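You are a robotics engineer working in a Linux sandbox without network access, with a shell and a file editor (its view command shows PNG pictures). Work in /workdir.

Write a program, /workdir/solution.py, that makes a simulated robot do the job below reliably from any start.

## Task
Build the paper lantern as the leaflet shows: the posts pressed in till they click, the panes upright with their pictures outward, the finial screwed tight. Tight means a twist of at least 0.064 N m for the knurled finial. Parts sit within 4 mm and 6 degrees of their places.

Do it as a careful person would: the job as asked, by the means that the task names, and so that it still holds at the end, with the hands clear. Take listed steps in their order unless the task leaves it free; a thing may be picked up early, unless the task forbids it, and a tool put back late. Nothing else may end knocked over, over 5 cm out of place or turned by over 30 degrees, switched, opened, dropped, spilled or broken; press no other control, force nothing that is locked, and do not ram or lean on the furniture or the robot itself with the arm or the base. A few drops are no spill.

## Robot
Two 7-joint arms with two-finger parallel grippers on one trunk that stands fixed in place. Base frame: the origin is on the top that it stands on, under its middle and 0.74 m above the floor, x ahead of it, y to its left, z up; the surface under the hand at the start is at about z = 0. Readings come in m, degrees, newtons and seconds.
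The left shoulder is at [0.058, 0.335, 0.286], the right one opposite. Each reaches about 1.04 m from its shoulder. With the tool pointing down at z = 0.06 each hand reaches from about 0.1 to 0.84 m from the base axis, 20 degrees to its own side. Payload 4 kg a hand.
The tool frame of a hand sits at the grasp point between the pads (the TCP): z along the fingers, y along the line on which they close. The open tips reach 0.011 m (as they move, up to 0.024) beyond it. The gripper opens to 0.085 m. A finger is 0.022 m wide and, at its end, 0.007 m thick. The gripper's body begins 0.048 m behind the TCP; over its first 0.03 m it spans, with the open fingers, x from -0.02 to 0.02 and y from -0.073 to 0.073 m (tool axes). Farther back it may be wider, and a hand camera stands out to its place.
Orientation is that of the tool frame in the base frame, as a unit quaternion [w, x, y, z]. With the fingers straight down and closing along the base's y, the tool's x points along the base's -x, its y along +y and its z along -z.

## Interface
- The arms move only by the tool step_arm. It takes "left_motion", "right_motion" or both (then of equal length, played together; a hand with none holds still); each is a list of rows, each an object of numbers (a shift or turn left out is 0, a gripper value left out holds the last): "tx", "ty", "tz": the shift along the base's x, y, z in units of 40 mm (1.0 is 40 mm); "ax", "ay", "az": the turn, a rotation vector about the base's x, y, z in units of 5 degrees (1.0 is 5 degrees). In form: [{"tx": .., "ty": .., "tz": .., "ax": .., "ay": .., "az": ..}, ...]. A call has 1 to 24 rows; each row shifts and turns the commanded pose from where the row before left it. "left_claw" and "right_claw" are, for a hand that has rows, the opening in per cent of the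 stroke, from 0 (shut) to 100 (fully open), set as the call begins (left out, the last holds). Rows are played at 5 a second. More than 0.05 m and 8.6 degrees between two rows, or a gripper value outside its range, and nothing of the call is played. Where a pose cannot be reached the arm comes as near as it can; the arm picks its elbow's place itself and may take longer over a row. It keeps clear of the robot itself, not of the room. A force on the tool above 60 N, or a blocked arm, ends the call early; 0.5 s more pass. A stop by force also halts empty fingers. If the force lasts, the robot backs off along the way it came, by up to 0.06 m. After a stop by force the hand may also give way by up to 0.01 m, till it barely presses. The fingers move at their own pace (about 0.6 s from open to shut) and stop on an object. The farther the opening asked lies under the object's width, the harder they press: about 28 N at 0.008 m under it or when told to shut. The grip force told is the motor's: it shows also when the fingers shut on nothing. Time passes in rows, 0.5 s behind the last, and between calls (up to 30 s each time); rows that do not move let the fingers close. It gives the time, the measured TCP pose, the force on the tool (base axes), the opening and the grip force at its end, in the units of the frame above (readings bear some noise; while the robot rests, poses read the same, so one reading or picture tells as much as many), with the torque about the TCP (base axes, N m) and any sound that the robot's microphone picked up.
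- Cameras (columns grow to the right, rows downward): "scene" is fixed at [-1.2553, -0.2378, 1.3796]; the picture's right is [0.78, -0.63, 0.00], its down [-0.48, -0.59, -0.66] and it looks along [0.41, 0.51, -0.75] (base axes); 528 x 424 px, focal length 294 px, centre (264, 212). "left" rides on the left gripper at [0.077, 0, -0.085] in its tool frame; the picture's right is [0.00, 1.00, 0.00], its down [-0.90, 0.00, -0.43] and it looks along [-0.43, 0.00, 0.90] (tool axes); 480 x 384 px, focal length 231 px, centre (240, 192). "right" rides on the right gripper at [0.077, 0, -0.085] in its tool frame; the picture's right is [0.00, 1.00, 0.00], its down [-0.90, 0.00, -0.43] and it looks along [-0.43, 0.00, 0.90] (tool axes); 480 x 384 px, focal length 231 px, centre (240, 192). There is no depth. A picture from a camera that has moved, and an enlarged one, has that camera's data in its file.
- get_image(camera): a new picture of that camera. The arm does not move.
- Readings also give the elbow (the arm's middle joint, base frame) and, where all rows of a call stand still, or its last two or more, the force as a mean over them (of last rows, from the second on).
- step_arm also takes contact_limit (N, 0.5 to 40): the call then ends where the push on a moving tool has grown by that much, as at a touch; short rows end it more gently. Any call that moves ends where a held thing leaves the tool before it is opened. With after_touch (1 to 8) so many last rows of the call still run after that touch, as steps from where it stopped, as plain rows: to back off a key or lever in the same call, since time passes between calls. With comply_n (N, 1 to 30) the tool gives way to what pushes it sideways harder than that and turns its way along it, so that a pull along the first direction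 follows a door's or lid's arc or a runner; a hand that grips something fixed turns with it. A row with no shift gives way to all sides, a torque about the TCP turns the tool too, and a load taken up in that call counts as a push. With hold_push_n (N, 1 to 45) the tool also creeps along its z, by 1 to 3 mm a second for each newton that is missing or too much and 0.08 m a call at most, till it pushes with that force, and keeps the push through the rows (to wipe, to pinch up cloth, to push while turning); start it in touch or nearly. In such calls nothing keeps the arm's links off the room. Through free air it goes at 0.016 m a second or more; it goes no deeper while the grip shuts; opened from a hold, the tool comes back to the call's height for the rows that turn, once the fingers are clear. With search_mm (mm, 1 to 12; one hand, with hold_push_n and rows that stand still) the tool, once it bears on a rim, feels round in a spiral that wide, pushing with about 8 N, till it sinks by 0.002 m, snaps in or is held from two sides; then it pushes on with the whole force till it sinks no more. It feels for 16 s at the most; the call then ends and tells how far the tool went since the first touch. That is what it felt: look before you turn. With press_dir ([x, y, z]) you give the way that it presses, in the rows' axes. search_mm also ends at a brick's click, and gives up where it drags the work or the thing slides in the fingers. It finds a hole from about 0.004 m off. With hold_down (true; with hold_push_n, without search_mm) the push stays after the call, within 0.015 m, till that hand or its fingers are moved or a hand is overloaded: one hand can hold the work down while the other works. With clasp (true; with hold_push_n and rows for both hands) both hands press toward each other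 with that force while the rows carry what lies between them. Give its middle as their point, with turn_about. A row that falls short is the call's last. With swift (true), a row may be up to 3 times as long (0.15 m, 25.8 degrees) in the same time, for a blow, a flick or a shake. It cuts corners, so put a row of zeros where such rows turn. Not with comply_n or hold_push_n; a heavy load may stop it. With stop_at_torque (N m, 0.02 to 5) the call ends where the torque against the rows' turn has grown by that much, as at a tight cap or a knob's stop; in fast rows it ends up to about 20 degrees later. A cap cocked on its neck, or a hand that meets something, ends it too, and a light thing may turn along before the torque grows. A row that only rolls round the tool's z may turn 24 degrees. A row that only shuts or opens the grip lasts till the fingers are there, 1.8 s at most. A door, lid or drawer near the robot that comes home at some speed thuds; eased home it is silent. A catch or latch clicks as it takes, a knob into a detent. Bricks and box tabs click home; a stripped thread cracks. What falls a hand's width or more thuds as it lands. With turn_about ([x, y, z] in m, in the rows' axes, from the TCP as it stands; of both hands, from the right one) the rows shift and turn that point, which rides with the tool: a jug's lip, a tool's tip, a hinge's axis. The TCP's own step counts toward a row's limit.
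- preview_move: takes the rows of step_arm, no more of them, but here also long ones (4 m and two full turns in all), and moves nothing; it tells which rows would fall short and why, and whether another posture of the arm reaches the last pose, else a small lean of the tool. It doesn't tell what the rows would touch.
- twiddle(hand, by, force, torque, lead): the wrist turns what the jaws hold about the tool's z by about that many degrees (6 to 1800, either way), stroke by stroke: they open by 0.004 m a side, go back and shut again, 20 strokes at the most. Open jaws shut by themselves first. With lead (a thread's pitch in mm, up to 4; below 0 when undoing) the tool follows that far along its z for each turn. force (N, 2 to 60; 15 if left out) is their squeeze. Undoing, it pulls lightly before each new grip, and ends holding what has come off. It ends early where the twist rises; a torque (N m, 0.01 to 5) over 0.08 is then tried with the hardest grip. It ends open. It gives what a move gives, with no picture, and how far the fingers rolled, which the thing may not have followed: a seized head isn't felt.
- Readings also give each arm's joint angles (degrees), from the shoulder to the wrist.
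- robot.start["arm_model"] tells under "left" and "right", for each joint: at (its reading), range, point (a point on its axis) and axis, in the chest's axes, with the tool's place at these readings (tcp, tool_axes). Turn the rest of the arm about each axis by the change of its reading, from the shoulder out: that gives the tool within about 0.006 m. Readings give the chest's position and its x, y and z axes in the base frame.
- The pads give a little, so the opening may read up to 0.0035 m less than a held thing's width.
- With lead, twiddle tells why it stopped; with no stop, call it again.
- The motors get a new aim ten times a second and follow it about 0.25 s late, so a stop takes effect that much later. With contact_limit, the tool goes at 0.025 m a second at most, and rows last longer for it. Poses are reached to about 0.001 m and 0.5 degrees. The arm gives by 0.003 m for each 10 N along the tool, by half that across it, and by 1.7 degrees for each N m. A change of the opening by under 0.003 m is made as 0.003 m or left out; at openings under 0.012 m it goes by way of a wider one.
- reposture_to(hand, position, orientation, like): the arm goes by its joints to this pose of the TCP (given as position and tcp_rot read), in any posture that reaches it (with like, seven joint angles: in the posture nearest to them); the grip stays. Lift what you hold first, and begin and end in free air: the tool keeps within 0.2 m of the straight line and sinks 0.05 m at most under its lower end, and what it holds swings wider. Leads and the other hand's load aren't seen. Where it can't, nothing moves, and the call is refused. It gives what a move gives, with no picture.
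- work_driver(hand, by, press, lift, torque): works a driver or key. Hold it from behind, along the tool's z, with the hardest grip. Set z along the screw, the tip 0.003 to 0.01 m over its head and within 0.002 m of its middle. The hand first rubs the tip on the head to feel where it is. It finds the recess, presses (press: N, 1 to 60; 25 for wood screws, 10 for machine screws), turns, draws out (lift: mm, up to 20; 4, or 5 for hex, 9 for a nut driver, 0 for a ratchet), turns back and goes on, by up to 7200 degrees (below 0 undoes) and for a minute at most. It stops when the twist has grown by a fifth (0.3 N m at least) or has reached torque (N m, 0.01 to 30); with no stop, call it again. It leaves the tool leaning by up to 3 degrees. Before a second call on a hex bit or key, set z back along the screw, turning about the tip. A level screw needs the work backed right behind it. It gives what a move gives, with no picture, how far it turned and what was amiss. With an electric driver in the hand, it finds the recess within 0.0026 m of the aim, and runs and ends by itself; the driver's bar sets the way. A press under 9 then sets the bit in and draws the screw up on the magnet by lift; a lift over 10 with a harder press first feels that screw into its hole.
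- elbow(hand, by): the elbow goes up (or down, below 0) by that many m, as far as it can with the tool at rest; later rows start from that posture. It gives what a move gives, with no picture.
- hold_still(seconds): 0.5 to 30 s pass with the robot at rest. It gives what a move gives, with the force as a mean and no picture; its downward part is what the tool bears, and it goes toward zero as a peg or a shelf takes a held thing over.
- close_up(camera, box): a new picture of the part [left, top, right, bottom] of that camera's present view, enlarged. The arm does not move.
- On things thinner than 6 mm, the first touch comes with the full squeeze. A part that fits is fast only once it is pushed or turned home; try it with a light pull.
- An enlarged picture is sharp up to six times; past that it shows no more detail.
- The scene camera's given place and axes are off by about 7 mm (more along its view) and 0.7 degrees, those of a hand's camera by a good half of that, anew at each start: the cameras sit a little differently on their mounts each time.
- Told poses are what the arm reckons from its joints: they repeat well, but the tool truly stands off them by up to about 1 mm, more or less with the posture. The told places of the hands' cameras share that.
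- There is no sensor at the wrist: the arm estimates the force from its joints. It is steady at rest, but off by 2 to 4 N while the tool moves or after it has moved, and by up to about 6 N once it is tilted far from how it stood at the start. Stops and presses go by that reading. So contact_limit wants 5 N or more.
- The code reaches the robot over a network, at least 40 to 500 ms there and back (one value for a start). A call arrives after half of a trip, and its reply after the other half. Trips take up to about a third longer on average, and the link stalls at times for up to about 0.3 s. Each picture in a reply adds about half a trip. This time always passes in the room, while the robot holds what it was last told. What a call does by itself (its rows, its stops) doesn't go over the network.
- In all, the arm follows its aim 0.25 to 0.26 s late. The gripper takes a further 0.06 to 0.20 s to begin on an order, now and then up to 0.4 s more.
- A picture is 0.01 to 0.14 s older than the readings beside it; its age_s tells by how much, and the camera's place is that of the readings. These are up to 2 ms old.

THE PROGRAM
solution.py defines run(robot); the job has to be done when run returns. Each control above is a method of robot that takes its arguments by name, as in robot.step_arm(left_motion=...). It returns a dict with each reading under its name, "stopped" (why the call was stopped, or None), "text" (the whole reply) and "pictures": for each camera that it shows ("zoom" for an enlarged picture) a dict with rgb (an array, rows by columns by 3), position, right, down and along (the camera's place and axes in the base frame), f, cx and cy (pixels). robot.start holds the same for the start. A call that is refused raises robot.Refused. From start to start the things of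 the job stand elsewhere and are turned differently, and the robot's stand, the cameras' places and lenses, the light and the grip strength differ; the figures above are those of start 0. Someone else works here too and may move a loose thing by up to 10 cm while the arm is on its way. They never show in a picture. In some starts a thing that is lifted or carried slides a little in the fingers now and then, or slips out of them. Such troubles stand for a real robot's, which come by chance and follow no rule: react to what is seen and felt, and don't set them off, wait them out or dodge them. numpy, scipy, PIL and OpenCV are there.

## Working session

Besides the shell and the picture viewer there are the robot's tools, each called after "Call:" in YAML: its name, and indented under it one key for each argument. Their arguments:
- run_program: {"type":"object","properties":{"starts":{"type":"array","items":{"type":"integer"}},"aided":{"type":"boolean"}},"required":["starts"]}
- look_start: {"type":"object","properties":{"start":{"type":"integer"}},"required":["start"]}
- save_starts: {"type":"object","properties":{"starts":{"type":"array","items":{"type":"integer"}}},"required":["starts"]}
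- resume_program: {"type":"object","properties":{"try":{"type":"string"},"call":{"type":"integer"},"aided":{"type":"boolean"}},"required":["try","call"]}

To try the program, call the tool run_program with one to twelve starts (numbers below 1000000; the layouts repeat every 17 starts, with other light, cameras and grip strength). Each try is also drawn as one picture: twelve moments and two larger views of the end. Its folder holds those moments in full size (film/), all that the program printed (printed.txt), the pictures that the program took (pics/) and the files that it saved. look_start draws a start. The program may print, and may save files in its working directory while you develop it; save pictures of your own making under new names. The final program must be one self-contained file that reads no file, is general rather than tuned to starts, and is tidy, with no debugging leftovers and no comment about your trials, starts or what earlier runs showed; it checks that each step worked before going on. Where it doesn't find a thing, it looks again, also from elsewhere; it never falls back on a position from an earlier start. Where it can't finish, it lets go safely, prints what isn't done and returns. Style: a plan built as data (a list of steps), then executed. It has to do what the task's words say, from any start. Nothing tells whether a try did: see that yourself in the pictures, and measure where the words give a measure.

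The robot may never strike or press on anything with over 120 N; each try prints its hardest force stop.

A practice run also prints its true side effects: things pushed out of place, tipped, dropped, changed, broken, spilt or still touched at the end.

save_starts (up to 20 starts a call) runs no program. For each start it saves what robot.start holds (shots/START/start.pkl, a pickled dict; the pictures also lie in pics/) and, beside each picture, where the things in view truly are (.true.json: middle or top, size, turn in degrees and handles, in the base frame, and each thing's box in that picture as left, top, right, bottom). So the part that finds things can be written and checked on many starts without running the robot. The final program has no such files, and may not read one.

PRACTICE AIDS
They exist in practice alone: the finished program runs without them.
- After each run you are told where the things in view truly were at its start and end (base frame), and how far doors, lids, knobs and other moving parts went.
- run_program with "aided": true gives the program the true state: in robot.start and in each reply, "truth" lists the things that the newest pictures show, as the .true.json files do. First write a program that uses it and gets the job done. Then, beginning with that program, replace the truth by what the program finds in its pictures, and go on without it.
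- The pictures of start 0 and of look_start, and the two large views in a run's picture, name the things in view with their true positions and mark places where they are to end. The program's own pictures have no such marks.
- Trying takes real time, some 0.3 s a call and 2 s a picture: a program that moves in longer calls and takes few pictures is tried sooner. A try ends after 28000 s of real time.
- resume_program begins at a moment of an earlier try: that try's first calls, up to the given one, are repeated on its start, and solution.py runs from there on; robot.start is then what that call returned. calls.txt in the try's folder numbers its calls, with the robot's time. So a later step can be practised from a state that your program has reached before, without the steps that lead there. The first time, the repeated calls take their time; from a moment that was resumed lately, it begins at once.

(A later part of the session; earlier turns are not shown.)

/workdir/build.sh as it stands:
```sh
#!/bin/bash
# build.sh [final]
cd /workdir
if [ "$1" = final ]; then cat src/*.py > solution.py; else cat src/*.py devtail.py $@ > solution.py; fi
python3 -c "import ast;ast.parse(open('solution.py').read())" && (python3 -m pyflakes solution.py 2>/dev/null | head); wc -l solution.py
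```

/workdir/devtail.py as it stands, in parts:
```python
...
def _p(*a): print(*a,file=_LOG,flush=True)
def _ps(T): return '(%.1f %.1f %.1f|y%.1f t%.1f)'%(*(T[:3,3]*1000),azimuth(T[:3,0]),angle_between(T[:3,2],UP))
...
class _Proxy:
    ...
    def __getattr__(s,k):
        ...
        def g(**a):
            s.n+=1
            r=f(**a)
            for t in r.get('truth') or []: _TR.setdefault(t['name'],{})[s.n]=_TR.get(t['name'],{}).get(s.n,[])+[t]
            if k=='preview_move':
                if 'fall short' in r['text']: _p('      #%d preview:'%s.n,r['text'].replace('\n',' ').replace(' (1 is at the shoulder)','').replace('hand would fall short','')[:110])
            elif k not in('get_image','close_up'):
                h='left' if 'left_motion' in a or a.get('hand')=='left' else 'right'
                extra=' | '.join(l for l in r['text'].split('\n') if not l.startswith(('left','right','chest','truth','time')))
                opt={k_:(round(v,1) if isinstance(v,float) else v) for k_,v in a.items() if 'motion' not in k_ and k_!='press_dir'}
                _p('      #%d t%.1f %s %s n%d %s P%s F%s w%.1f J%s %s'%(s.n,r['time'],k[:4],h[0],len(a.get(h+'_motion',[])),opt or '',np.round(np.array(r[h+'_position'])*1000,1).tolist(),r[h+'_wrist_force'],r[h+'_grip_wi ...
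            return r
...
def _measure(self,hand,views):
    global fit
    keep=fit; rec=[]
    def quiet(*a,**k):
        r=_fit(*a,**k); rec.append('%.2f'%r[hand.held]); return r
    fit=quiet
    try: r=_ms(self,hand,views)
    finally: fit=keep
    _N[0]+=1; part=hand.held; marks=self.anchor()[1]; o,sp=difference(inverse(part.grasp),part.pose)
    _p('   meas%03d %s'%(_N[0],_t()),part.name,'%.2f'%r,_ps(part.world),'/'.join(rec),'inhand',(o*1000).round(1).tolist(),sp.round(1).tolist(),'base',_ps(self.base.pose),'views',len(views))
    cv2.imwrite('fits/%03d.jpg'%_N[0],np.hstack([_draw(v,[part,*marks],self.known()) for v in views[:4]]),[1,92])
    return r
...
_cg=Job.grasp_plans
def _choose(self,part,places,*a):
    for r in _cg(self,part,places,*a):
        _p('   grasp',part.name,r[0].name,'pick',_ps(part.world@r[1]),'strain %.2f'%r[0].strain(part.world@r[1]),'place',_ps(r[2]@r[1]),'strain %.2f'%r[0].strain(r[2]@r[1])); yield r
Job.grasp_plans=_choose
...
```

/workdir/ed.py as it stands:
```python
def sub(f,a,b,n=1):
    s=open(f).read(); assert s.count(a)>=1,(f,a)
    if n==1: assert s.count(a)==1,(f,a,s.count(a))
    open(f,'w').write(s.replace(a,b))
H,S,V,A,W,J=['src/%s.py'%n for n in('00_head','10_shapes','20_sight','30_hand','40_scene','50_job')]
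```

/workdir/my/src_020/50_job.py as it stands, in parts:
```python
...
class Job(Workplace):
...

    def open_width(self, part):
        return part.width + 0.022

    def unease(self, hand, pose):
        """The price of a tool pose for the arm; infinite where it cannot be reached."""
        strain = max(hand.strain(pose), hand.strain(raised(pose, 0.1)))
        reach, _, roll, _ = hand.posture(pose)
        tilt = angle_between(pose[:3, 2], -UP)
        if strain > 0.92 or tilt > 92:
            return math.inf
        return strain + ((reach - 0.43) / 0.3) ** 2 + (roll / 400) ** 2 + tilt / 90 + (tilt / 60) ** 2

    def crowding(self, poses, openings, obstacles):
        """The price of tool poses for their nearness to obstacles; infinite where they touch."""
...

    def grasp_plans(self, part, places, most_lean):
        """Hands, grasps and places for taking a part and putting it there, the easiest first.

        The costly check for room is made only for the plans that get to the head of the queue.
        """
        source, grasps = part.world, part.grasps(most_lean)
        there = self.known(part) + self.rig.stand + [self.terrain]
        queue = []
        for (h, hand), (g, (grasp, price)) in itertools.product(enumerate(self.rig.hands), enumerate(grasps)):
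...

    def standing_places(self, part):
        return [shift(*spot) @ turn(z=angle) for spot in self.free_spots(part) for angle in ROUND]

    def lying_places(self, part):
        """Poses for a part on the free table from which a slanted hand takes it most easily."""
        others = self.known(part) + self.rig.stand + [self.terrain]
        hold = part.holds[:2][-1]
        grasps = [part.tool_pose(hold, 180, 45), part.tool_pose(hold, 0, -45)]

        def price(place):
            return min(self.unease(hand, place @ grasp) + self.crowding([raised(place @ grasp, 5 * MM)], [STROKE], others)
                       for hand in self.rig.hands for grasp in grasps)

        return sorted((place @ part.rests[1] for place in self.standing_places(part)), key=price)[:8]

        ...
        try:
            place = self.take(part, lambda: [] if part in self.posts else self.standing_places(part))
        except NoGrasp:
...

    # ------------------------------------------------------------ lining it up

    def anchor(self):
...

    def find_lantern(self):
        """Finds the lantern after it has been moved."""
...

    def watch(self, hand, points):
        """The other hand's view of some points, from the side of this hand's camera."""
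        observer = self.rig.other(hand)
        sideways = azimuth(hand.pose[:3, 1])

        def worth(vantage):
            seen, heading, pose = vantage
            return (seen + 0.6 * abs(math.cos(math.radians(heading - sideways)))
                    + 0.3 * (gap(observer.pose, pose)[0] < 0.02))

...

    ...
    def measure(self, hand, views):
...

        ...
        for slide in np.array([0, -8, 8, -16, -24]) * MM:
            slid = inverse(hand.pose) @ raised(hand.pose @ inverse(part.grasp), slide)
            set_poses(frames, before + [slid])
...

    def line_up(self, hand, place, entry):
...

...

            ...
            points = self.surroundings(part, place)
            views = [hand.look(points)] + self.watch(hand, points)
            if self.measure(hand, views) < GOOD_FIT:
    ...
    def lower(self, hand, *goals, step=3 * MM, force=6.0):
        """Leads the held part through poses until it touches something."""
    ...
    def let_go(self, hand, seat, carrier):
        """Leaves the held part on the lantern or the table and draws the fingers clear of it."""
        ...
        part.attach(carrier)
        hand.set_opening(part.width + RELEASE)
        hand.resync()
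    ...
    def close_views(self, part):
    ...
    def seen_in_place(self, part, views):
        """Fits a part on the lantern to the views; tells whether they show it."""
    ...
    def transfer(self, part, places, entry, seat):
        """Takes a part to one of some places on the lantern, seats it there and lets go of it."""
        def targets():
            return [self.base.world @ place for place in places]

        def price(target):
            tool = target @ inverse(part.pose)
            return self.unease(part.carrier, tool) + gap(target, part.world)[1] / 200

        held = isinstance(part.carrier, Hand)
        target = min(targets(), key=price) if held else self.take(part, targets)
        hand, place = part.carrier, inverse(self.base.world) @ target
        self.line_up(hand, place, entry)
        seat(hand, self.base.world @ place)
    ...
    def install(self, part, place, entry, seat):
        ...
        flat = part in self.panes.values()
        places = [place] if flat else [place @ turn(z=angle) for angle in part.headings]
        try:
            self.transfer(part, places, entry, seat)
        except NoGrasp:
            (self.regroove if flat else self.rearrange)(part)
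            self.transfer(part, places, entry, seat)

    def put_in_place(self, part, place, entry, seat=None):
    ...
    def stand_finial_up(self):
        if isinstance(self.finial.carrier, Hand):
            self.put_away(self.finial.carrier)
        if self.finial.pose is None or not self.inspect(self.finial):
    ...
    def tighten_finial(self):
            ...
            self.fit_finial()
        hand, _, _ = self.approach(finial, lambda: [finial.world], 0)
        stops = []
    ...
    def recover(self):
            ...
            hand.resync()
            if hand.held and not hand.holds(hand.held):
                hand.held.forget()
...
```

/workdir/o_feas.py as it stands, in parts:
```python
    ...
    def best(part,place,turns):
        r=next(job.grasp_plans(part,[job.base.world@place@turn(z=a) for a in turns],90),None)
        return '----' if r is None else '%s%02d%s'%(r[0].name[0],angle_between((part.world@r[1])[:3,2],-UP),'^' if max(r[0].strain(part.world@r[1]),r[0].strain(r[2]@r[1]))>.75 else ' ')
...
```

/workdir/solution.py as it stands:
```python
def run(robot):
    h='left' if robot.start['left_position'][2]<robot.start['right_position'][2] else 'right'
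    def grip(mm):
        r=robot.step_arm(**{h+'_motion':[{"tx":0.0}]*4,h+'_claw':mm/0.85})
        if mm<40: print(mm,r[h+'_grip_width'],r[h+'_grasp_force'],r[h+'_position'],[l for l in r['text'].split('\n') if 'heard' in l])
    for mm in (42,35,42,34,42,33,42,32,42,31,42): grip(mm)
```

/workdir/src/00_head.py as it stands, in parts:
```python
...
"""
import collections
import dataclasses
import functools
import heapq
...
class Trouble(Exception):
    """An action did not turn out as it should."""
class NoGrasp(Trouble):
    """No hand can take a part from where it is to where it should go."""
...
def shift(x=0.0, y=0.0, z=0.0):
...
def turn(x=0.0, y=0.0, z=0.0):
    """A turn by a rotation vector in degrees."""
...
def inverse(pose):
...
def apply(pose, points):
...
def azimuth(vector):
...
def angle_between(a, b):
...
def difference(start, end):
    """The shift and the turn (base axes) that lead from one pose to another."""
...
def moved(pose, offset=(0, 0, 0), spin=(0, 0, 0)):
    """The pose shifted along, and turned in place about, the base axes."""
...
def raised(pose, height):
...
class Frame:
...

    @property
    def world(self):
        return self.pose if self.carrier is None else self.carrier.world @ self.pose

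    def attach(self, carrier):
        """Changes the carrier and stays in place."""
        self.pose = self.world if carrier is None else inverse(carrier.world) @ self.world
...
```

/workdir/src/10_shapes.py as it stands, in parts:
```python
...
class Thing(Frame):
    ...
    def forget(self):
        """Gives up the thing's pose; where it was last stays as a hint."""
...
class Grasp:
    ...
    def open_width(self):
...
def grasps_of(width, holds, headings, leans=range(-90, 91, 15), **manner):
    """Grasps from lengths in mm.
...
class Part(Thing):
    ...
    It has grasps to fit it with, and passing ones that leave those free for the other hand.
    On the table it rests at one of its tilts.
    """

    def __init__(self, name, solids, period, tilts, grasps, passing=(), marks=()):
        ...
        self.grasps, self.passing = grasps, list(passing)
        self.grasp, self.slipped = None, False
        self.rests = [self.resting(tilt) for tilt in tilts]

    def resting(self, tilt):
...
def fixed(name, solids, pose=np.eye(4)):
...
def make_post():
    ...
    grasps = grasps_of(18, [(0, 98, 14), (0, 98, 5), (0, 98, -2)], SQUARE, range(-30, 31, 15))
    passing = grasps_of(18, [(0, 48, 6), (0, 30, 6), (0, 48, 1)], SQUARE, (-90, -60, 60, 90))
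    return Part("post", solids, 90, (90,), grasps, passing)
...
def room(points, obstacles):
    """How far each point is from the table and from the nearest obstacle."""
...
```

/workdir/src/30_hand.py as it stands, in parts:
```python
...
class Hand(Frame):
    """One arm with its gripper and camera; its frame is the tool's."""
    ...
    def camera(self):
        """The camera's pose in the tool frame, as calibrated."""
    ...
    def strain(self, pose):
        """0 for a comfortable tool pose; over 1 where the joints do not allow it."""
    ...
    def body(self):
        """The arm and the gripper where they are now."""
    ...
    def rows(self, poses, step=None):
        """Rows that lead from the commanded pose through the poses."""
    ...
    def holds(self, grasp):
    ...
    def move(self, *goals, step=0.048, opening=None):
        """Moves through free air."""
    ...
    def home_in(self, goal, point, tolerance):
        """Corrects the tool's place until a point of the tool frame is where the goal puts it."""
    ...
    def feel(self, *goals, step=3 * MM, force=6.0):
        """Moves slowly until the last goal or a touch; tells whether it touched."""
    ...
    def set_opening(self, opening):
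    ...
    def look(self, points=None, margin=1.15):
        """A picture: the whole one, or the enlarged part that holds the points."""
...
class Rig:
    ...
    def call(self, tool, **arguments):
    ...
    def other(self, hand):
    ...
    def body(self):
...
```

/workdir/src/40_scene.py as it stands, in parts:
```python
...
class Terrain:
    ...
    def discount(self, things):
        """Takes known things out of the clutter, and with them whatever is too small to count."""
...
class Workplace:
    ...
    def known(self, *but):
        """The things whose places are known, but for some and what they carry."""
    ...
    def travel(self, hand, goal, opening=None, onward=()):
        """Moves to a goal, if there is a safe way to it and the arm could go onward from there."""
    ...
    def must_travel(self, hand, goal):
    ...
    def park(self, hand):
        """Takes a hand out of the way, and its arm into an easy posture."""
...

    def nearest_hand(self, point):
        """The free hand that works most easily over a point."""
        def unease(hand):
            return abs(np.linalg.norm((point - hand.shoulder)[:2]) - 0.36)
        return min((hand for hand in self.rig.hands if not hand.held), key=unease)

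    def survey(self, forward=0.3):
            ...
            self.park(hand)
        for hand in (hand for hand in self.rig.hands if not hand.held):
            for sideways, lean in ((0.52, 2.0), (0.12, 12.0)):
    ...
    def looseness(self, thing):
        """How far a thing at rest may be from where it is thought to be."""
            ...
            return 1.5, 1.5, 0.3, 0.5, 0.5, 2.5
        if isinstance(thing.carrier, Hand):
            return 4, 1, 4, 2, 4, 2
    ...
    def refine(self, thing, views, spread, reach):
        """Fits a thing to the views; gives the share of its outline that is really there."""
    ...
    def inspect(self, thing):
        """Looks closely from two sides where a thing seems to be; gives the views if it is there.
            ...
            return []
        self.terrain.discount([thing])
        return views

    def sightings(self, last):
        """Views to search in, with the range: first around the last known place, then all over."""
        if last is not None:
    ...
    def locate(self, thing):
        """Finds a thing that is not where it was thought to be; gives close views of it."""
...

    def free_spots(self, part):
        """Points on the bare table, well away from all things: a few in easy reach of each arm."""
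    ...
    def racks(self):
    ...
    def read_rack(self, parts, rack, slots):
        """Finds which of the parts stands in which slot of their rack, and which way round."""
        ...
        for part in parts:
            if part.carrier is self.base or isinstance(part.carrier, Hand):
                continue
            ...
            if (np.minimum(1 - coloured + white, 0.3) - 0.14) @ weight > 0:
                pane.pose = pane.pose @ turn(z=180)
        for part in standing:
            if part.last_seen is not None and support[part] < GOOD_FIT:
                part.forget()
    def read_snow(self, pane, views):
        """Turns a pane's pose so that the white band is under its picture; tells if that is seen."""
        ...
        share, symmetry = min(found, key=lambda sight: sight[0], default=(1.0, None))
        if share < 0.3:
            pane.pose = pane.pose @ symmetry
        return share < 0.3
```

```bash
cd /workdir && cat > /tmp/e4.py <<'EOF'
import sys; sys.path.insert(0,'/workdir')
from ed import *
s=open(J).read()
a=s.index('    def open_width(self, part):'); b=s.index('    def unease(self')
s=s[:a]+s[b:]
a=s.index('    def grasp_plans('); b=s.index('    # ------------------------------------------------------------ lining it up')
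s=s[:a]+'''    def bystanders(self, hand, part):
        """All that a hand has to keep off while it works with a part."""
        return self.known(part) + self.rig.stand + [self.terrain, self.rig.other(hand).parked]

    def taking_price(self, hand, part, grasp):
        pose, others = part.world @ grasp.pose, self.bystanders(hand, part)
        coming = [pose @ shift(z=-back) for back in (0, 0.03, HOVER)]
        giver = part.holder.body() if part.holder else []
        snug = grasp.width + 5 * MM
        return max(self.crowding(coming, (snug, grasp.open_width), others + [part] + giver),
                   self.crowding([raised(pose, 0.04), raised(pose, 0.1)], [snug], others))

    def putting_price(self, hand, part, grasp, place):
        poses = [raised(place @ grasp.pose, height) for height in (0, 0.03, 0.07, 0.12)]
        others = self.bystanders(hand, part) + [fixed(part.name, part.solids, place)]
        return self.crowding(poses, (grasp.width + 5 * MM, grasp.width + RELEASE), others)

    def grasp_plans(self, part, grasps, places):
        """Hands, grasps and places for taking a part and putting it there, the easiest first.

        The costly checks for room are made only for the plans that get to the head of the queue.
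        """
        queue, serial = [], itertools.count()

        def offer(price, *plan):
            if price < math.inf:
                heapq.heappush(queue, (price, next(serial), plan))

        for hand, grasp in itertools.product(self.free_hands(), grasps):
            pose = part.world @ grasp.pose
            offer(grasp.price + self.unease(hand, pose) + 6 * pose[2, 1] ** 2, hand, grasp, None, False)
        while queue:
            price, _, (hand, grasp, place, checked) = heapq.heappop(queue)
            if checked:
                yield hand, grasp, place
            elif place is not None:
                offer(price + self.putting_price(hand, part, grasp, place), hand, grasp, place, True)
            else:
                price += self.taking_price(hand, part, grasp)
                for place in places if price < math.inf else ():
                    effort = self.unease(hand, place @ grasp.pose) + gap(part.world, place)[1] / 900
                    offer(price + effort, hand, grasp, place, False)

    def hover_over(self, part, grasps, places):
        """Brings a hand over a part by the easiest plan that its arm can see through."""
        tries = collections.Counter()
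        for hand, grasp, place in self.grasp_plans(part, grasps, places):
            kind = hand, grasp.pose[:3, :3].tobytes()
            tries[kind] += 1
            if tries[kind] > 3:
                continue
            if len(tries) > 10:
                break
            if not part.holder:
                self.park(self.rig.other(hand))
            taking, putting = part.world @ grasp.pose, place @ grasp.pose
            onward = [taking, raised(taking, 0.08), raised(putting, 0.08), putting]
            if self.travel(hand, taking @ shift(z=-HOVER), grasp.open_width, onward):
                return hand, grasp, place
        raise NoGrasp(f"no hand can take the {part.name} where it is")

    def refind(self, part):
        """Looks for a part again: first on the lantern or in the rack that it belongs to."""
        if part.holder:
            raise Trouble(f"the {part.name} is not seen where the other hand holds it")
        if part.carrier is self.base:
            self.find_lantern()
            if self.seen_in_place(part, self.close_views(part)):
                return
        for parts, rack, slots in self.racks():
            if part in parts:
                self.read_rack(parts, rack, slots)
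                if part.carrier is rack:
                    return
        part.forget()
        self.locate(part)

    def recheck(self, hand, part):
        """How far the hand's camera finds a part from where it was thought to be."""
        expected = part.pose
        view = hand.look(part.extent, 1.15 + 0.015 / part.radius)
        if self.refine(part, [view], self.looseness(part), 10 * MM) < GOOD_FIT:
            part.pose = expected
            return math.inf
        return gap(expected, part.pose)[0]

    def approach(self, part, grasps, places):
        """Brings the open fingers around a part; gives the hand, the grasp and the place."""
        if part.pose is None:
            self.refind(part)
        for _ in range(5):
            hand, grasp, place = self.hover_over(part, grasps, places())
            miss = self.recheck(hand, part)
            if miss < 8 * MM:
                goal = part.world @ grasp.pose
                hand.move(goal @ shift(z=-0.045), step=0.02)
                if hand.feel(goal, step=5 * MM, force=9.0):
                    miss = math.inf
                else:
                    hand.home_in(goal, [0, 0, 0.01], 0.8 * MM)
                    miss = self.recheck(hand, part)
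                if miss < 5 * MM:
                    return hand, grasp, place
                hand.move(goal @ shift(z=-HOVER), step=0.02)
            if miss == math.inf:
                self.refind(part)
        raise Trouble(f"the fingers do not get around the {part.name}")

    def take(self, part, grasps, places):
        """Takes a part from where it rests, or from the other hand.

        Gives the place, of those that are alike, that suits the grasp.
        """
        hand, grasp, place = self.approach(part, grasps, places)
        if grasp.plunge:
            hand.feel(hand.aim @ shift(z=grasp.plunge), step=2 * MM, force=5.0)
        hand.set_opening(grasp.clasp)
        if not hand.holds(grasp):
            self.back_off(hand, grasp)
            if not part.holder:
                part.forget()
            raise Trouble(f"the fingers missed the {part.name}")
        giver, passing = part.holder, part.grasp
        part.pose, part.carrier, hand.held = inverse(grasp.pose), hand, part
        part.grasp, part.askew = grasp, False
        if giver:
            giver.held = None
            self.back_off(giver, passing)
            self.park(giver)
        else:
            self.draw_out(hand)
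        return place

    def back_off(self, hand, grasp):
        hand.set_opening(grasp.open_width)
        hand.move(hand.aim @ shift(z=-HOVER), step=0.02)

    def draw_out(self, hand):
        """Slowly lifts the held part clear of all things; one that leans in a slot is set straight."""
        part = hand.held
        pose, dots = hand.aim @ part.pose, part.solids[0].dots(0.012)
        if pose[2, 2] > 0.99:
            pose = moved(pose, spin=np.degrees(np.cross(pose[:3, 2], UP)))
        lift = 0.03
        while lift < 0.13 and room(apply(raised(pose, lift), dots), self.known(hand)).min() < 5 * MM:
            lift += 0.01
        hand.move(*(raised(pose, height) @ part.grasp.pose for height in (4 * MM, lift)), step=0.01)

    # ------------------------------------------------------------ getting a better hold

    def standing_places(self):
        return [shift(*spot) @ turn(z=angle) for spot in self.free_spots() for angle in ROUND]

    def lying_places(self, part):
        """Poses for a part on the free table from which a slanted hand takes it most easily."""
        rest = part.resting(90)
        tools = [rest @ grasp.pose for grasp in part.grasps]
        tools = [tool for tool in tools if angle_between(tool[:3, 2], -np.array([1, 0, 1])) < 5]

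        def price(spot):
            return min(self.unease(hand, spot @ tool)
                       + self.crowding([raised(spot @ tool, 5 * MM)], [STROKE], self.bystanders(hand, part))
                       for hand in self.rig.hands for tool in tools)

        return [spot @ rest for spot in sorted(self.standing_places(), key=price)[:8]]

    def set_down(self, hand, place):
        self.must_travel(hand, raised(place, 0.04) @ inverse(hand.held.pose))
        self.lower(hand, raised(place, -1.5 * MM), force=10.0)
        self.let_go(hand, place, None)

    def put_away(self, hand):
        """Sets the held part down on a free spot of the table."""
        part = hand.held
        places = [spot @ part.resting(tilt) for spot in self.standing_places() for tilt in (0, 90, -90)]

        def price(place):
            tool = place @ inverse(part.pose)
            return (self.unease(hand, tool)
                    + self.crowding([raised(tool, 3 * MM)], [hand.opening], self.bystanders(hand, part)))

        if min(map(price, places), default=math.inf) == math.inf:
            raise Trouble(f"there is no free spot for the {part.name}")
        self.set_down(hand, min(places, key=price))

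    def rearrange(self, part):
        """Takes a part to a free spot: standing if a hand can do that, else lying more handily."""
        try:
            place = self.take(part, part.grasps, self.standing_places)
        except NoGrasp:
            place = self.take(part, part.grasps, lambda: self.lying_places(part))
        self.set_down(part.holder, place)
        if not self.inspect(part):
            self.locate(part)

    def meeting_places(self):
        """Upright poses in mid air between the arms, clear of all things."""
        points = np.array(list(itertools.product((0.3, 0.4, 0.5), (-0.12, 0, 0.12), (0.14, 0.2))))
        spare = room(points, self.known(*self.rig.hands) + self.rig.stand + [self.terrain])
        return [shift(*point) @ turn(z=angle) for point in points[spare > 0.05] for angle in ROUND]

    def present(self, hand):
        """Turns the held part upright where the other hand gets at its top."""
        part, taker = hand.held, self.rig.other(hand)
        downward = [grasp.pose for grasp in part.steep_grasps if not grasp.price]

        def price(place):
            tool = place @ inverse(part.pose)
            effort = self.unease(hand, tool) + min(self.unease(taker, place @ pose) for pose in downward)
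            if effort == math.inf:
                return effort
            return effort + self.crowding([raised(tool, -0.025), tool @ shift(z=-HOVER)], [STROKE],
                                          self.bystanders(hand, part))

        self.park(taker)
        ranked = sorted(((price(place), place) for place in self.meeting_places()), key=lambda pair: pair[0])
        for effort, place in ranked[:8]:
            tool = place @ inverse(part.pose)
            if effort < math.inf and self.travel(hand, tool, onward=[tool @ shift(z=-HOVER)]):
                return
        raise Trouble(f"the {part.name} cannot be held upright")

    def hold_up(self, part):
        """Holds a part out for the other hand, and measures it there."""
        if not part.holder:
            self.take(part, part.passing, self.meeting_places)
        hand = part.holder
        for _ in range(3):
            self.present(hand)
            views = [hand.look(part.extent, 1.3)] + self.watch(hand, part.extent, part.world[:3, 0])
            if self.refine(part, views, (3, 3, 3, 4, 4, 4), 12 * MM) < GOOD_FIT:
                raise Trouble(f"the {part.name} is not seen clearly in the fingers")
            if part.doubtful and not self.read_snow(part, views):
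                part.pose = part.pose @ turn(z=180)
            if part.upright and not part.doubtful:
                return
            self.park(self.rig.other(hand))
            self.park(hand)
        raise Trouble(f"the picture on the {part.name} cannot be made out")

'''+s[b:]
open(J,'w').write(s)
sub(J,'''    def watch(self, hand, points):
        """The other hand's view of some points, from the side of this hand's camera."""
        observer = self.rig.other(hand)
        sideways = azimuth(hand.pose[:3, 1])
''','''    def watch(self, hand, points, along):
        """The other hand's view of some points, best along a given line."""
        observer = self.rig.other(hand)
''')
sub(J,'heading - sideways','heading - azimuth(along)')
sub(J,'self.watch(hand, points)','self.watch(hand, points, hand.pose[:3, 1])')
sub(J,'hand.pose @ inverse(part.grasp), slide','hand.pose @ inverse(part.grasp.pose), slide')
sub(J,'hand.set_opening(part.width + RELEASE)','hand.set_opening(part.grasp.width + RELEASE)')
sub(J,'''        def targets():
            return [self.base.world @ place for place in places]

        def price(target):
            tool = target @ inverse(part.pose)
            return self.unease(part.carrier, tool) + gap(target, part.world)[1] / 200

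        held = isinstance(part.carrier, Hand)
        target = min(targets(), key=price) if held else self.take(part, targets)
        hand, place = part.carrier, inverse(self.base.world) @ target
''','''        def targets():
            return [] if part.doubtful else [self.base.world @ place for place in places]

        def price(target):
            tool = target @ inverse(part.pose)
            return self.unease(part.holder, tool) + gap(target, part.world)[1] / 200

        ready = part.holder and part.grasp in part.grasps
        target = min(targets(), key=price) if ready else self.take(part, part.grasps, targets)
        hand, place = part.holder, inverse(self.base.world) @ target
''')
sub(J,'''        places = [place] if flat else [place @ turn(z=angle) for angle in part.headings]
        try:
            self.transfer(part, places, entry, seat)
        except NoGrasp:
            (self.regroove if flat else self.rearrange)(part)
            self.transfer(part, places, entry, seat)
''','''        places = [place @ turn(z=angle) for angle in range(0, 1 if flat else 360, max(part.period, 30))]
        detours = [self.regroove] * flat + [self.hold_up if part.passing else self.rearrange]
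        if part.holder and part.grasp not in part.grasps:
            self.hold_up(part)
        for detour in [None] + detours:
            with contextlib.suppress(NoGrasp):
                if detour:
                    detour(part)
                self.transfer(part, places, entry, seat)
                return
        raise Trouble(f"no hand can bring the {part.name} to its place")
''')
sub(J,'''        if isinstance(self.finial.carrier, Hand):
            self.put_away(self.finial.carrier)''','''        if self.finial.holder:
            self.put_away(self.finial.holder)''')
sub(J,'self.approach(finial, lambda: [finial.world], 0)','self.approach(finial, finial.steep_grasps, lambda: [finial.world])')
sub(J,'not hand.holds(hand.held)','not hand.holds(hand.held.grasp)')
sub(H,'import collections\n','import collections\nimport contextlib\n')
sub(S,'''        self.grasp, self.slipped = None, False
        self.rests = [self.resting(tilt) for tilt in tilts]
''','''        self.steep_grasps = [grasp for grasp in grasps if grasp.pose[2, 2] < -0.999]
        self.rests = [self.resting(tilt) for tilt in tilts]
        self.grasp, self.slipped, self.doubtful = None, False, False
''')
sub(S,'''    On the table it rests at one of its tilts.
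''','''    On the table it rests at one of its tilts. A pane is doubtful while its picture has not been seen.
''')
sub(S,'''    @property
    def upright(self):''','''    @property
    def holder(self):
        return self.carrier if isinstance(self.carrier, Hand) else None

    @property
    def upright(self):''')
sub(S,'passing = grasps_of(18, [(0, 48, 6), (0, 30, 6), (0, 48, 1)], SQUARE, (-90, -60, 60, 90))','passing = grasps_of(18, [(0, 50, 6), (0, 30, 6), (0, 72, 6), (0, 50, 1)], SQUARE, (-90, -60, 60, 90))')
sub(W,'isinstance(thing.carrier, Hand)','thing.holder')
sub(W,'if part.carrier is self.base or isinstance(part.carrier, Hand):','if part.carrier is self.base or part.holder:')
sub(W,'''    def nearest_hand(self, point):''','''    def free_hands(self):
        return [hand for hand in self.rig.hands if not hand.held]

    def nearest_hand(self, point):''')
sub(W,'min((hand for hand in self.rig.hands if not hand.held), key=unease)','min(self.free_hands(), key=unease)')
sub(W,'for hand in (hand for hand in self.rig.hands if not hand.held):','for hand in self.free_hands():')
sub(W,'''        self.terrain.discount([thing])
        return views
''','''        self.terrain.discount([thing])
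        if thing in self.panes.values():
            self.read_snow(thing, views)
        return views
''')
sub(W,'''        if share < 0.3:
            pane.pose = pane.pose @ symmetry
        return share < 0.3
''','''        pane.doubtful = share > 0.3
        if not pane.doubtful:
            pane.pose = pane.pose @ symmetry
        return not pane.doubtful
''')
sub(W,'''                pane.pose = pane.pose @ turn(z=180)
        for part in standing:''','''                pane.pose = pane.pose @ turn(z=180)
            pane.doubtful = False
        for part in standing:''')
sub(W,'def free_spots(self, part):','def free_spots(self, part):')
s=open(J).read()
s=s.replace('def standing_places(self):','def standing_places(self, part):').replace('self.free_spots()','self.free_spots(part)').replace('self.standing_places()','self.standing_places(part)').replace('part.grasps, self.standing_places)','part.grasps, lambda: self.standing_places(part))')
open(J,'w').write(s)
D='devtail.py'
sub(D,"difference(inverse(part.grasp),part.pose)","difference(inverse(part.grasp.pose),part.pose)")
sub(D,'''def _choose(self,part,places,*a):
    for r in _cg(self,part,places,*a):
        _p('   grasp',part.name,r[0].name,'pick',_ps(part.world@r[1]),'strain %.2f'%r[0].strain(part.world@r[1]),'place',_ps(r[2]@r[1]),'strain %.2f'%r[0].strain(r[2]@r[1])); yield r''','''def _choose(self,part,grasps,places):
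    t0=_time.process_time()
    for r in _cg(self,part,grasps,places):
        g=r[1].pose
        _p('   grasp',part.name,r[0].name,'pick',_ps(part.world@g),'strain %.2f'%r[0].strain(part.world@g),'place',_ps(r[2]@g),'strain %.2f'%r[0].strain(r[2]@g),'cpu%.1f'%(_time.process_time()-t0)); yield r''')
sub(D,"w%.1f J%s %s'%(","w%.1f/%.0f J%s %s'%(")
sub(D,"r[h+'_grip_width']*1000,","r[h+'_grip_width']*1000,r[h+'_grasp_force'],")
F='o_feas.py'
sub(F,"r=next(job.grasp_plans(part,[job.base.world@place@turn(z=a) for a in turns],90),None)","r=next(job.grasp_plans(part,part.grasps,[job.base.world@place@turn(z=a) for a in turns]),None); r=r and (r[0],r[1].pose,r[2])")
EOF
python3 /tmp/e4.py && ./build.sh && time python3 o_feas.py 4 3 2>&1 | tail -20
```

```text
2296 solution.py
4 posts r00  r15  r00  r15  tea r00  roof r00 
     [248. 296.] r00  r00^ r00^ r14  r00^ r14  r14  r14 
     [259. 181.] r00  r00  r00  r00  l00  r00  r00  r00 
     [169. 289.] r14  r14  r14  r14  r14^ r14  r14  r14 
     [180. 174.] r00  r00  r00  r00  r00  r00  r00  r00 
3 posts l14  l14  l00  l00  tea r00  roof r00 
     [368. 335.] l00  l00  l00  l00  l00  l00  l00  l00 
     [360. 219.] l00  l00  l00  l00  l00  l00  l00  l00 
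     [288. 341.] l00^ l00^ l00^ l00^ l00^ l00^ l00^ l00^
     [280. 225.] r00  r00  l00  r00  l00  r00  r00  r00 
real	1m19.378s
user	1m17.157s
sys	0m0.203s
```

```bash
cd /workdir && cat > my/x_drop.py <<'EOF'

# ---- practice harness: opens the claw in mid carry, to exercise the recovery code
_rng=[None]; _todo=[None]
_lu=Job.line_up
def _line_up(self,hand,place,entry):
    if _rng[0] is None:
        _rng[0]=np.random.default_rng(int(self.rig.robot.start['pictures']['scene']['rgb'].sum())+_SEED)
        r=_rng[0]; panes=list(self.panes.values())
        _todo[0]=[self.posts[i] for i in r.permutation(4)[:_DROPS.get('post',0)]]+[panes[i] for i in r.permutation(4)[:_DROPS.get('pane',0)]]
        _todo[0]+=[p for p in(self.tea_light,self.roof,self.finial) if r.random()<_DROPS.get(p.name,0)]
    if hand.held in _todo[0]:
        _todo[0].remove(hand.held); hand.drop_at=_rng[0].random()
    return _lu(self,hand,place,entry)
Job.line_up=_line_up
_pl=Hand.play
def _play(self,rows,opening=None,**o):
    share=getattr(self,'drop_at',None)
    if share is None or not self.held: return _pl(self,rows,opening,**o)
    self.drop_at=None; n=int(share*len(rows))
    if n: _pl(self,rows[:n])
    _p('   DROP',self.held.name,_ps(self.held.world),'share %.2f'%share)
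    self.rig.call('step_arm',**{self.name+'_motion':(rows[n:n+1]+[STILL]*2),self.name+'_claw':min(100,100*(self.held.grasp.width+.014)/STROKE)})
    return _pl(self,[STILL]*4,0.0)
Hand.play=_play
EOF
cat > my/d1.py <<'EOF'
_SEED=0; _DROPS={'post':1,'pane':1}
EOF
./build.sh my/x_drop.py my/d1.py
```

```text
2321 solution.py
```

Call:
run_program:
  starts: [156,157,161,162,163,165]
  aided: true

```text
start 156: the program ran to its end; ended at 354 s after 248 calls; force stops 0; side effects: none; picture: runs/023_start156/film.png
truly, at the start (base frame, m): battery tea light middle [0.123, 0.056, 0.019], turned -147.0 degrees; star pane middle [0.365, 0.336, 0.058], turned -94.0 degrees; tree pane middle [0.284, 0.225, 0.058], turned -94.0 degrees; moon pane middle [0.291, 0.341, 0.058], turned -94.0 degrees; house pane middle [0.364, 0.22, 0.058], turned -94.0 degrees; lantern roof middle [0.365, -0.213, 0.029], turned -105.0 degrees; grooved post middle [0.177, -0.227, 0.069], turned -103.0 degrees; grooved post middle [0.235, -0.241, 0.069], turned -103.0 degrees; grooved post middle [0.163, -0.286, 0.069], turned -103.0 degrees; grooved post middle [0.222, -0.299, 0.069], turned -103.0 degrees; knurled finial middle [0.407, -0.074, 0.012], turned -117.0 degrees; leaflet middle [0.604, -0.02, 0.133], turned -90.0 degrees; pane rack middle [0.324, 0.28, 0.011], turned -94.0 degrees; folded pink t-shirt middle [0.539, 0.335, 0.031], turned 91.0 degrees; folded pink t-shirt middle [0.54, 0.343, 0.01], turned 89.0 degrees; lantern base middle [0.3, 0.0, 0.013], turned -90.0 degrees
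truly, at the end (base frame, m): battery tea light middle [0.123, 0.056, 0.019], turned -147.0 degrees; star pane middle [0.365, 0.336, 0.058], turned -94.0 degrees; tree pane middle [0.284, 0.225, 0.058], turned -94.0 degrees; moon pane middle [0.291, 0.341, 0.058], turned -94.0 degrees; house pane middle [0.364, 0.22, 0.058], turned -94.0 degrees; lantern roof middle [0.365, -0.213, 0.029], turned -105.0 degrees; grooved post middle [0.417, 0.013, 0.009], turned -8.0 degrees; grooved post middle [0.345, -0.045, 0.073], turned -90.0 degrees; grooved post middle [0.317, -0.098, 0.009], turned 89.0 degrees; grooved post middle [0.345, 0.045, 0.073], turned -90.0 degrees; knurled finial middle [0.381, 0.52, 0.016], turned 127.0 degrees; teal pen cap middle [0.501, -0.674, 0.036], turned 90.0 degrees; pink t-shirt middle [0.529, 0.683, 0.03], its own corners (two of the hem, then the upper outer ends) [[0.564, 0.672, 0.002], [0.554, 0.614, 0.002], [0.573, 0.651, 0.023], [0.494, 0.683, 0.002]], the middle of its top edge [0.496, 0.62, 0.002], 21% lying open
pressing in post 1: the post has left the fingers
pressing in post 1: the post has left the fingers
pressing in post 3: no hand can bring the post to its place
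pressing in post 3: no hand can bring the post to its place
pressing in post 3: no hand can bring the post to its place
pressing in post 3: no hand can bring the post to its place
pressing in post 3: no hand can bring the post to its place
Not done: pressing in post 3; pressing in post 4; setting in the tea light; finding the panes; sliding in the house pane; sliding in the moon pane; sliding in the tree pane; sliding in the star pane; putting on the roof; putting on the finial; screwing the finial tight; standing clear

start 157: the program ran to its end; ended at 498 s after 257 calls; force stops 0; side effects: none; picture: runs/023_start157/film.png
truly, at the start (base frame, m): battery tea light middle [0.424, -0.031, 0.019], turned 100.0 degrees; star pane middle [0.246, 0.296, 0.058], turned -85.0 degrees; tree pane middle [0.182, 0.174, 0.058], turned -85.0 degrees; moon pane middle [0.172, 0.289, 0.058], turned -85.0 degrees; house pane middle [0.262, 0.181, 0.058], turned -85.0 degrees; lantern roof middle [0.414, -0.256, 0.029], turned -87.0 degrees; grooved post middle [0.239, -0.281, 0.069], turned -83.0 degrees; grooved post middle [0.299, -0.274, 0.069], turned -83.0 degrees; grooved post middle [0.246, -0.34, 0.069], turned -83.0 degrees; grooved post middle [0.306, -0.333, 0.069], turned -83.0 degrees; leaflet middle [0.604, -0.02, 0.133], turned -90.0 degrees; post rack middle [0.272, -0.307, 0.011], turned -83.0 degrees; lantern base middle [0.3, 0.0, 0.013], turned -90.0 degrees; folded pink t-shirt middle [0.539, 0.335, 0.031], turned 91.0 degrees; folded pink t-shirt middle [0.54, 0.344, 0.01], turned 89.0 degrees; pane rack middle [0.214, 0.235, 0.011], turned -85.0 degrees
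truly, at the end (base frame, m): battery tea light middle [0.424, -0.031, 0.019], turned 100.0 degrees; star pane middle [0.246, 0.296, 0.058], turned -85.0 degrees; tree pane middle [0.182, 0.174, 0.058], turned -85.0 degrees; moon pane middle [0.172, 0.289, 0.058], turned -85.0 degrees; house pane middle [0.262, 0.181, 0.058], turned -85.0 degrees; lantern roof middle [0.414, -0.256, 0.029], turned -87.0 degrees; grooved post middle [0.345, 0.045, 0.073], turned -90.0 degrees; grooved post middle [0.286, -0.192, 0.009], turned -78.0 degrees; grooved post middle [0.255, 0.045, 0.073], turned -89.0 degrees; grooved post middle [0.345, -0.045, 0.073], turned -89.0 degrees; knurled finial middle [0.44, 0.17, 0.016], turned -139.0 degrees; teal pen cap middle [0.501, -0.674, 0.036], turned 90.0 degrees; pink t-shirt middle [0.528, 0.684, 0.03], its own corners (two of the hem, then the upper outer ends) [[0.563, 0.672, 0.002], [0.554, 0.614, 0.002], [0.573, 0.651, 0.023], [0.494, 0.683, 0.002]], the middle of its top edge [0.496, 0.62, 0.002], 21% lying open
pressing in post 2: the post has left the fingers
pressing in post 3: the post has left the fingers
pressing in post 4: no hand can bring the post to its place
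pressing in post 4: no hand can bring the post to its place
pressing in post 4: no hand can bring the post to its place
pressing in post 4: no hand can bring the post to its place
pressing in post 4: no hand can bring the post to its place
Not done: pressing in post 4; setting in the tea light; finding the panes; sliding in the house pane; sliding in the moon pane; sliding in the tree pane; sliding in the star pane; putting on the roof; putting on the finial; screwing the finial tight; standing clear

start 161: the program ran to its end; ended at 907 s after 621 calls; force stops 0; side effects: none; picture: runs/023_start161/film.png
truly, at the start (base frame, m): battery tea light middle [0.323, -0.302, 0.019], turned -164.0 degrees; star pane middle [0.355, 0.395, 0.058], turned -108.0 degrees; tree pane middle [0.249, 0.307, 0.058], turned -108.0 degrees; moon pane middle [0.284, 0.417, 0.058], turned -108.0 degrees; house pane middle [0.325, 0.282, 0.058], turned -108.0 degrees; lantern roof middle [0.422, -0.115, 0.029], turned -88.0 degrees; grooved post middle [0.249, -0.11, 0.069], turned -83.0 degrees; grooved post middle [0.309, -0.103, 0.069], turned -83.0 degrees; grooved post middle [0.256, -0.17, 0.069], turned -83.0 degrees; grooved post middle [0.315, -0.163, 0.069], turned -83.0 degrees; knurled finial middle [0.32, -0.016, 0.012], turned 34.0 degrees; post rack middle [0.282, -0.137, 0.011], turned -83.0 degrees; leaflet middle [0.604, 0.08, 0.133], turned -90.0 degrees; lantern base middle [0.3, 0.1, 0.013], turned -90.0 degrees; pane rack middle [0.302, 0.351, 0.011], turned -108.0 degrees; folded pink t-shirt middle [0.539, 0.435, 0.031], turned 91.0 degrees
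truly, at the end (base frame, m): battery tea light middle [0.3, 0.099, 0.039], turned -164.0 degrees; star pane middle [0.355, 0.395, 0.058], turned -108.0 degrees; tree pane middle [0.241, 0.309, 0.058], turned -108.0 degrees; moon pane middle [0.284, 0.417, 0.058], turned -108.0 degrees; house pane middle [0.296, 0.286, 0.023], turned -107.0 degrees; lantern roof middle [0.422, -0.115, 0.029], turned -88.0 degrees; grooved post middle [0.255, 0.055, 0.073], turned -180.0 degrees; grooved post middle [0.255, 0.145, 0.073], turned -90.0 degrees; grooved post middle [0.345, 0.145, 0.073], turned -90.0 degrees; grooved post middle [0.345, 0.055, 0.073], turned -90.0 degrees; knurled finial middle [0.42, 0.269, 0.016], turned -43.0 degrees; teal pen cap middle [0.501, -0.574, 0.036], turned 90.0 degrees; leaflet middle [0.292, -0.788, 0.133], turned 91.0 degrees; folded pink t-shirt middle [0.539, 0.435, 0.031], turned 91.0 degrees; peg board middle [0.53, -0.6, 0.012], turned 90.0 degrees; brass ring middle [0.56, -0.574, 0.016], turned 90.0 degrees
pressing in post 4: the post has left the fingers
pressing in post 4: the post does not sit in its place
sliding in the house pane: the house pane has left the fingers
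sliding in the house pane: the house pane is nowhere to be seen
sliding in the house pane: the house pane is nowhere to be seen
sliding in the house pane: the house pane is nowhere to be seen
sliding in the house pane: the house pane is nowhere to be seen
Not done: sliding in the house pane; sliding in the moon pane; sliding in the tree pane; sliding in the star pane; putting on the roof; putting on the finial; screwing the finial tight; standing clear

start 162: the program ran to its end; ended at 427 s after 276 calls; force stops 0; side effects: none; picture: runs/023_start162/film.png
truly, at the start (base frame, m): battery tea light middle [0.423, -0.183, 0.019], turned 80.0 degrees; star pane middle [0.204, 0.207, 0.058], turned -64.0 degrees; tree pane middle [0.189, 0.07, 0.058], turned -64.0 degrees; moon pane middle [0.137, 0.174, 0.058], turned -64.0 degrees; house pane middle [0.26, 0.105, 0.058], turned -64.0 degrees; lantern roof middle [0.413, -0.332, 0.029], turned -170.0 degrees; grooved post middle [0.201, -0.294, 0.069], turned -63.0 degrees; grooved post middle [0.254, -0.267, 0.069], turned -63.0 degrees; grooved post middle [0.228, -0.347, 0.069], turned -63.0 degrees; grooved post middle [0.281, -0.32, 0.069], turned -63.0 degrees; knurled finial middle [0.253, -0.437, 0.012], turned -125.0 degrees; lantern base middle [0.3, -0.1, 0.013], turned -90.0 degrees; leaflet middle [0.604, -0.12, 0.133], turned -90.0 degrees; post rack middle [0.241, -0.307, 0.011], turned -63.0 degrees; teal pen cap middle [0.501, -0.774, 0.036], turned 90.0 degrees; pane rack middle [0.196, 0.138, 0.011], turned -64.0 degrees
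truly, at the end (base frame, m): battery tea light middle [0.423, -0.183, 0.019], turned 80.0 degrees; star pane middle [0.204, 0.207, 0.058], turned -64.0 degrees; tree pane middle [0.189, 0.07, 0.058], turned -64.0 degrees; moon pane middle [0.137, 0.174, 0.058], turned -64.0 degrees; house pane middle [0.26, 0.105, 0.058], turned -64.0 degrees; lantern roof middle [0.413, -0.332, 0.029], turned -170.0 degrees; grooved post middle [0.31, -0.075, 0.035], turned -85.0 degrees; grooved post middle [0.319, -0.601, 0.059], turned 150.0 degrees; grooved post middle [0.345, -0.055, 0.073], turned -90.0 degrees; grooved post middle [0.345, -0.145, 0.073], turned -89.0 degrees; knurled finial middle [0.411, -0.6, 0.016], turned 60.0 degrees; pink t-shirt middle [0.529, 0.584, 0.03], its own corners (two of the hem, then the upper outer ends) [[0.563, 0.572, 0.002], [0.554, 0.514, 0.002], [0.573, 0.551, 0.023], [0.494, 0.583, 0.002]], the middle of its top edge [0.496, 0.52, 0.002], 21% lying open; teal pen cap middle [0.501, -0.774, 0.036], turned 90.0 degrees
pressing in post 3: the post has left the fingers
pressing in post 3: the post does not sit in its place
pressing in post 3: the post does not find its socket
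pressing in post 3: the post does not find its socket
pressing in post 3: the post does not find its socket
Not done: pressing in post 3; pressing in post 4; setting in the tea light; finding the panes; sliding in the house pane; sliding in the moon pane; sliding in the tree pane; sliding in the star pane; putting on the roof; putting on the finial; screwing the finial tight; standing clear

start 163: the program ran to its end; ended at 401 s after 230 calls; force stops 0; side effects: none; picture: runs/023_start163/film.png
truly, at the start (base frame, m): battery tea light middle [0.446, -0.02, 0.019], turned 62.0 degrees; star pane middle [0.246, 0.321, 0.058], turned -74.0 degrees; tree pane middle [0.207, 0.189, 0.058], turned -74.0 degrees; moon pane middle [0.175, 0.301, 0.058], turned -74.0 degrees; house pane middle [0.284, 0.212, 0.058], turned -74.0 degrees; lantern roof middle [0.42, -0.251, 0.029], turned -89.0 degrees; grooved post middle [0.308, -0.161, 0.069], turned -110.0 degrees; grooved post middle [0.231, -0.197, 0.069], turned -110.0 degrees; grooved post middle [0.288, -0.217, 0.069], turned -110.0 degrees; folded pink t-shirt middle [0.539, 0.335, 0.031], turned 91.0 degrees; leaflet middle [0.604, -0.02, 0.133], turned -90.0 degrees; post rack middle [0.27, -0.179, 0.011], turned -110.0 degrees; pane rack middle [0.227, 0.255, 0.011], turned -74.0 degrees; lantern base middle [0.3, 0.0, 0.013], turned -90.0 degrees
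truly, at the end (base frame, m): battery tea light middle [0.446, -0.02, 0.019], turned 62.0 degrees; star pane middle [0.246, 0.321, 0.058], turned -74.0 degrees; tree pane middle [0.207, 0.189, 0.058], turned -74.0 degrees; moon pane middle [0.175, 0.301, 0.058], turned -74.0 degrees; house pane middle [0.284, 0.212, 0.058], turned -74.0 degrees; lantern roof middle [0.42, -0.251, 0.029], turned -89.0 degrees; grooved post middle [0.24, -0.058, 0.035], turned -148.0 degrees; grooved post middle [0.255, 0.045, 0.073], turned -91.0 degrees; grooved post middle [0.345, -0.045, 0.073], turned -90.0 degrees; grooved post middle [0.345, 0.045, 0.073], turned -90.0 degrees; knurled finial middle [0.49, -0.501, 0.016], turned 90.0 degrees; teal pen cap middle [0.501, -0.674, 0.036], turned 90.0 degrees; pink t-shirt middle [0.528, 0.684, 0.03], its own corners (two of the hem, then the upper outer ends) [[0.563, 0.672, 0.002], [0.554, 0.614, 0.002], [0.573, 0.651, 0.023], [0.494, 0.683, 0.002]], the middle of its top edge [0.496, 0.62, 0.002], 21% lying open
pressing in post 4: the post has left the fingers
pressing in post 4: no hand can bring the post to its place
pressing in post 4: no hand can bring the post to its place
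pressing in post 4: no hand can bring the post to its place
pressing in post 4: no hand can bring the post to its place
Not done: pressing in post 4; setting in the tea light; finding the panes; sliding in the house pane; sliding in the moon pane; sliding in the tree pane; sliding in the star pane; putting on the roof; putting on the finial; screwing the finial tight; standing clear

start 165: the program ran to its end; ended at 165 s after 99 calls; force stops 5, the hardest at 96 N; side effects: none; picture: runs/023_start165/film.png
truly, at the start (base frame, m): battery tea light middle [0.175, 0.151, 0.019], turned 156.0 degrees; star pane middle [0.325, 0.373, 0.058], turned -94.0 degrees; tree pane middle [0.244, 0.262, 0.058], turned -94.0 degrees; moon pane middle [0.251, 0.378, 0.058], turned -94.0 degrees; house pane middle [0.323, 0.257, 0.058], turned -94.0 degrees; lantern roof middle [0.402, -0.109, 0.029], turned -88.0 degrees; grooved post middle [0.123, -0.08, 0.069], turned -62.0 degrees; grooved post middle [0.176, -0.052, 0.069], turned -62.0 degrees; grooved post middle [0.151, -0.133, 0.069], turned -62.0 degrees; grooved post middle [0.204, -0.105, 0.069], turned -62.0 degrees; knurled finial middle [0.459, 0.114, 0.012], turned -163.0 degrees; folded pink t-shirt middle [0.539, 0.435, 0.031], turned 91.0 degrees; pane rack middle [0.285, 0.317, 0.011], turned -94.0 degrees; folded pink t-shirt middle [0.54, 0.444, 0.01], turned 89.0 degrees; lantern base middle [0.3, 0.1, 0.013], turned -90.0 degrees; leaflet middle [0.604, 0.08, 0.133], turned -90.0 degrees
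truly, at the end (base frame, m): battery tea light middle [0.175, 0.151, 0.019], turned 156.0 degrees; star pane middle [0.325, 0.373, 0.058], turned -94.0 degrees; tree pane middle [0.244, 0.262, 0.058], turned -94.0 degrees; moon pane middle [0.251, 0.378, 0.058], turned -94.0 degrees; house pane middle [0.323, 0.257, 0.058], turned -94.0 degrees; lantern roof middle [0.402, -0.109, 0.029], turned -88.0 degrees; grooved post middle [0.123, -0.08, 0.069], turned -62.0 degrees; grooved post middle [0.176, -0.052, 0.069], turned -62.0 degrees; grooved post middle [0.151, -0.133, 0.069], turned -62.0 degrees; grooved post middle [0.204, -0.105, 0.069], turned -62.0 degrees; knurled finial middle [0.459, 0.114, 0.012], turned -163.0 degrees; teal pen cap middle [0.501, -0.574, 0.036], turned 90.0 degrees; leaflet middle [0.298, -0.785, 0.133], turned 90.0 degrees; peg board middle [0.53, -0.6, 0.012], turned 90.0 degrees; folded pink t-shirt middle [0.539, 0.435, 0.031], turned 91.0 degrees; brass ring middle [0.56, -0.574, 0.016], turned 90.0 degrees
finding the posts: the right hand did not arrive: stopped in row 6 (right hand): the force on the tool passed its limit at 75 N (the readings are from after the stop); the commanded pose is now the measured one
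finding the posts: the right hand did not arrive: stopped in row 3 (right hand): the force on the tool passed its limit at 70 N (the readings are from after the stop); the commanded pose is now the measured one
finding the posts: the right hand did not arrive: stopped in row 3 (right hand): the force on the tool passed its limit at 74 N (the readings are from after the stop); the commanded pose is now the measured one
finding the posts: the right hand did not arrive: stopped in row 2 (right hand): the force on the tool passed its limit at 74 N (the readings are from after the stop); the commanded pose is now the measured one
finding the posts: the right hand did not arrive: stopped in row 2 (right hand): the force on the tool passed its limit at 96 N (the readings are from after the stop); the commanded pose is now the measured one
Not done: finding the posts; standing the finial up; pressing in post 1; pressing in post 2; pressing in post 3; pressing in post 4; setting in the tea light; finding the panes; sliding in the house pane; sliding in the moon pane; sliding in the tree pane; sliding in the star pane; putting on the roof; putting on the finial; screwing the finial tight; standing clear
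```

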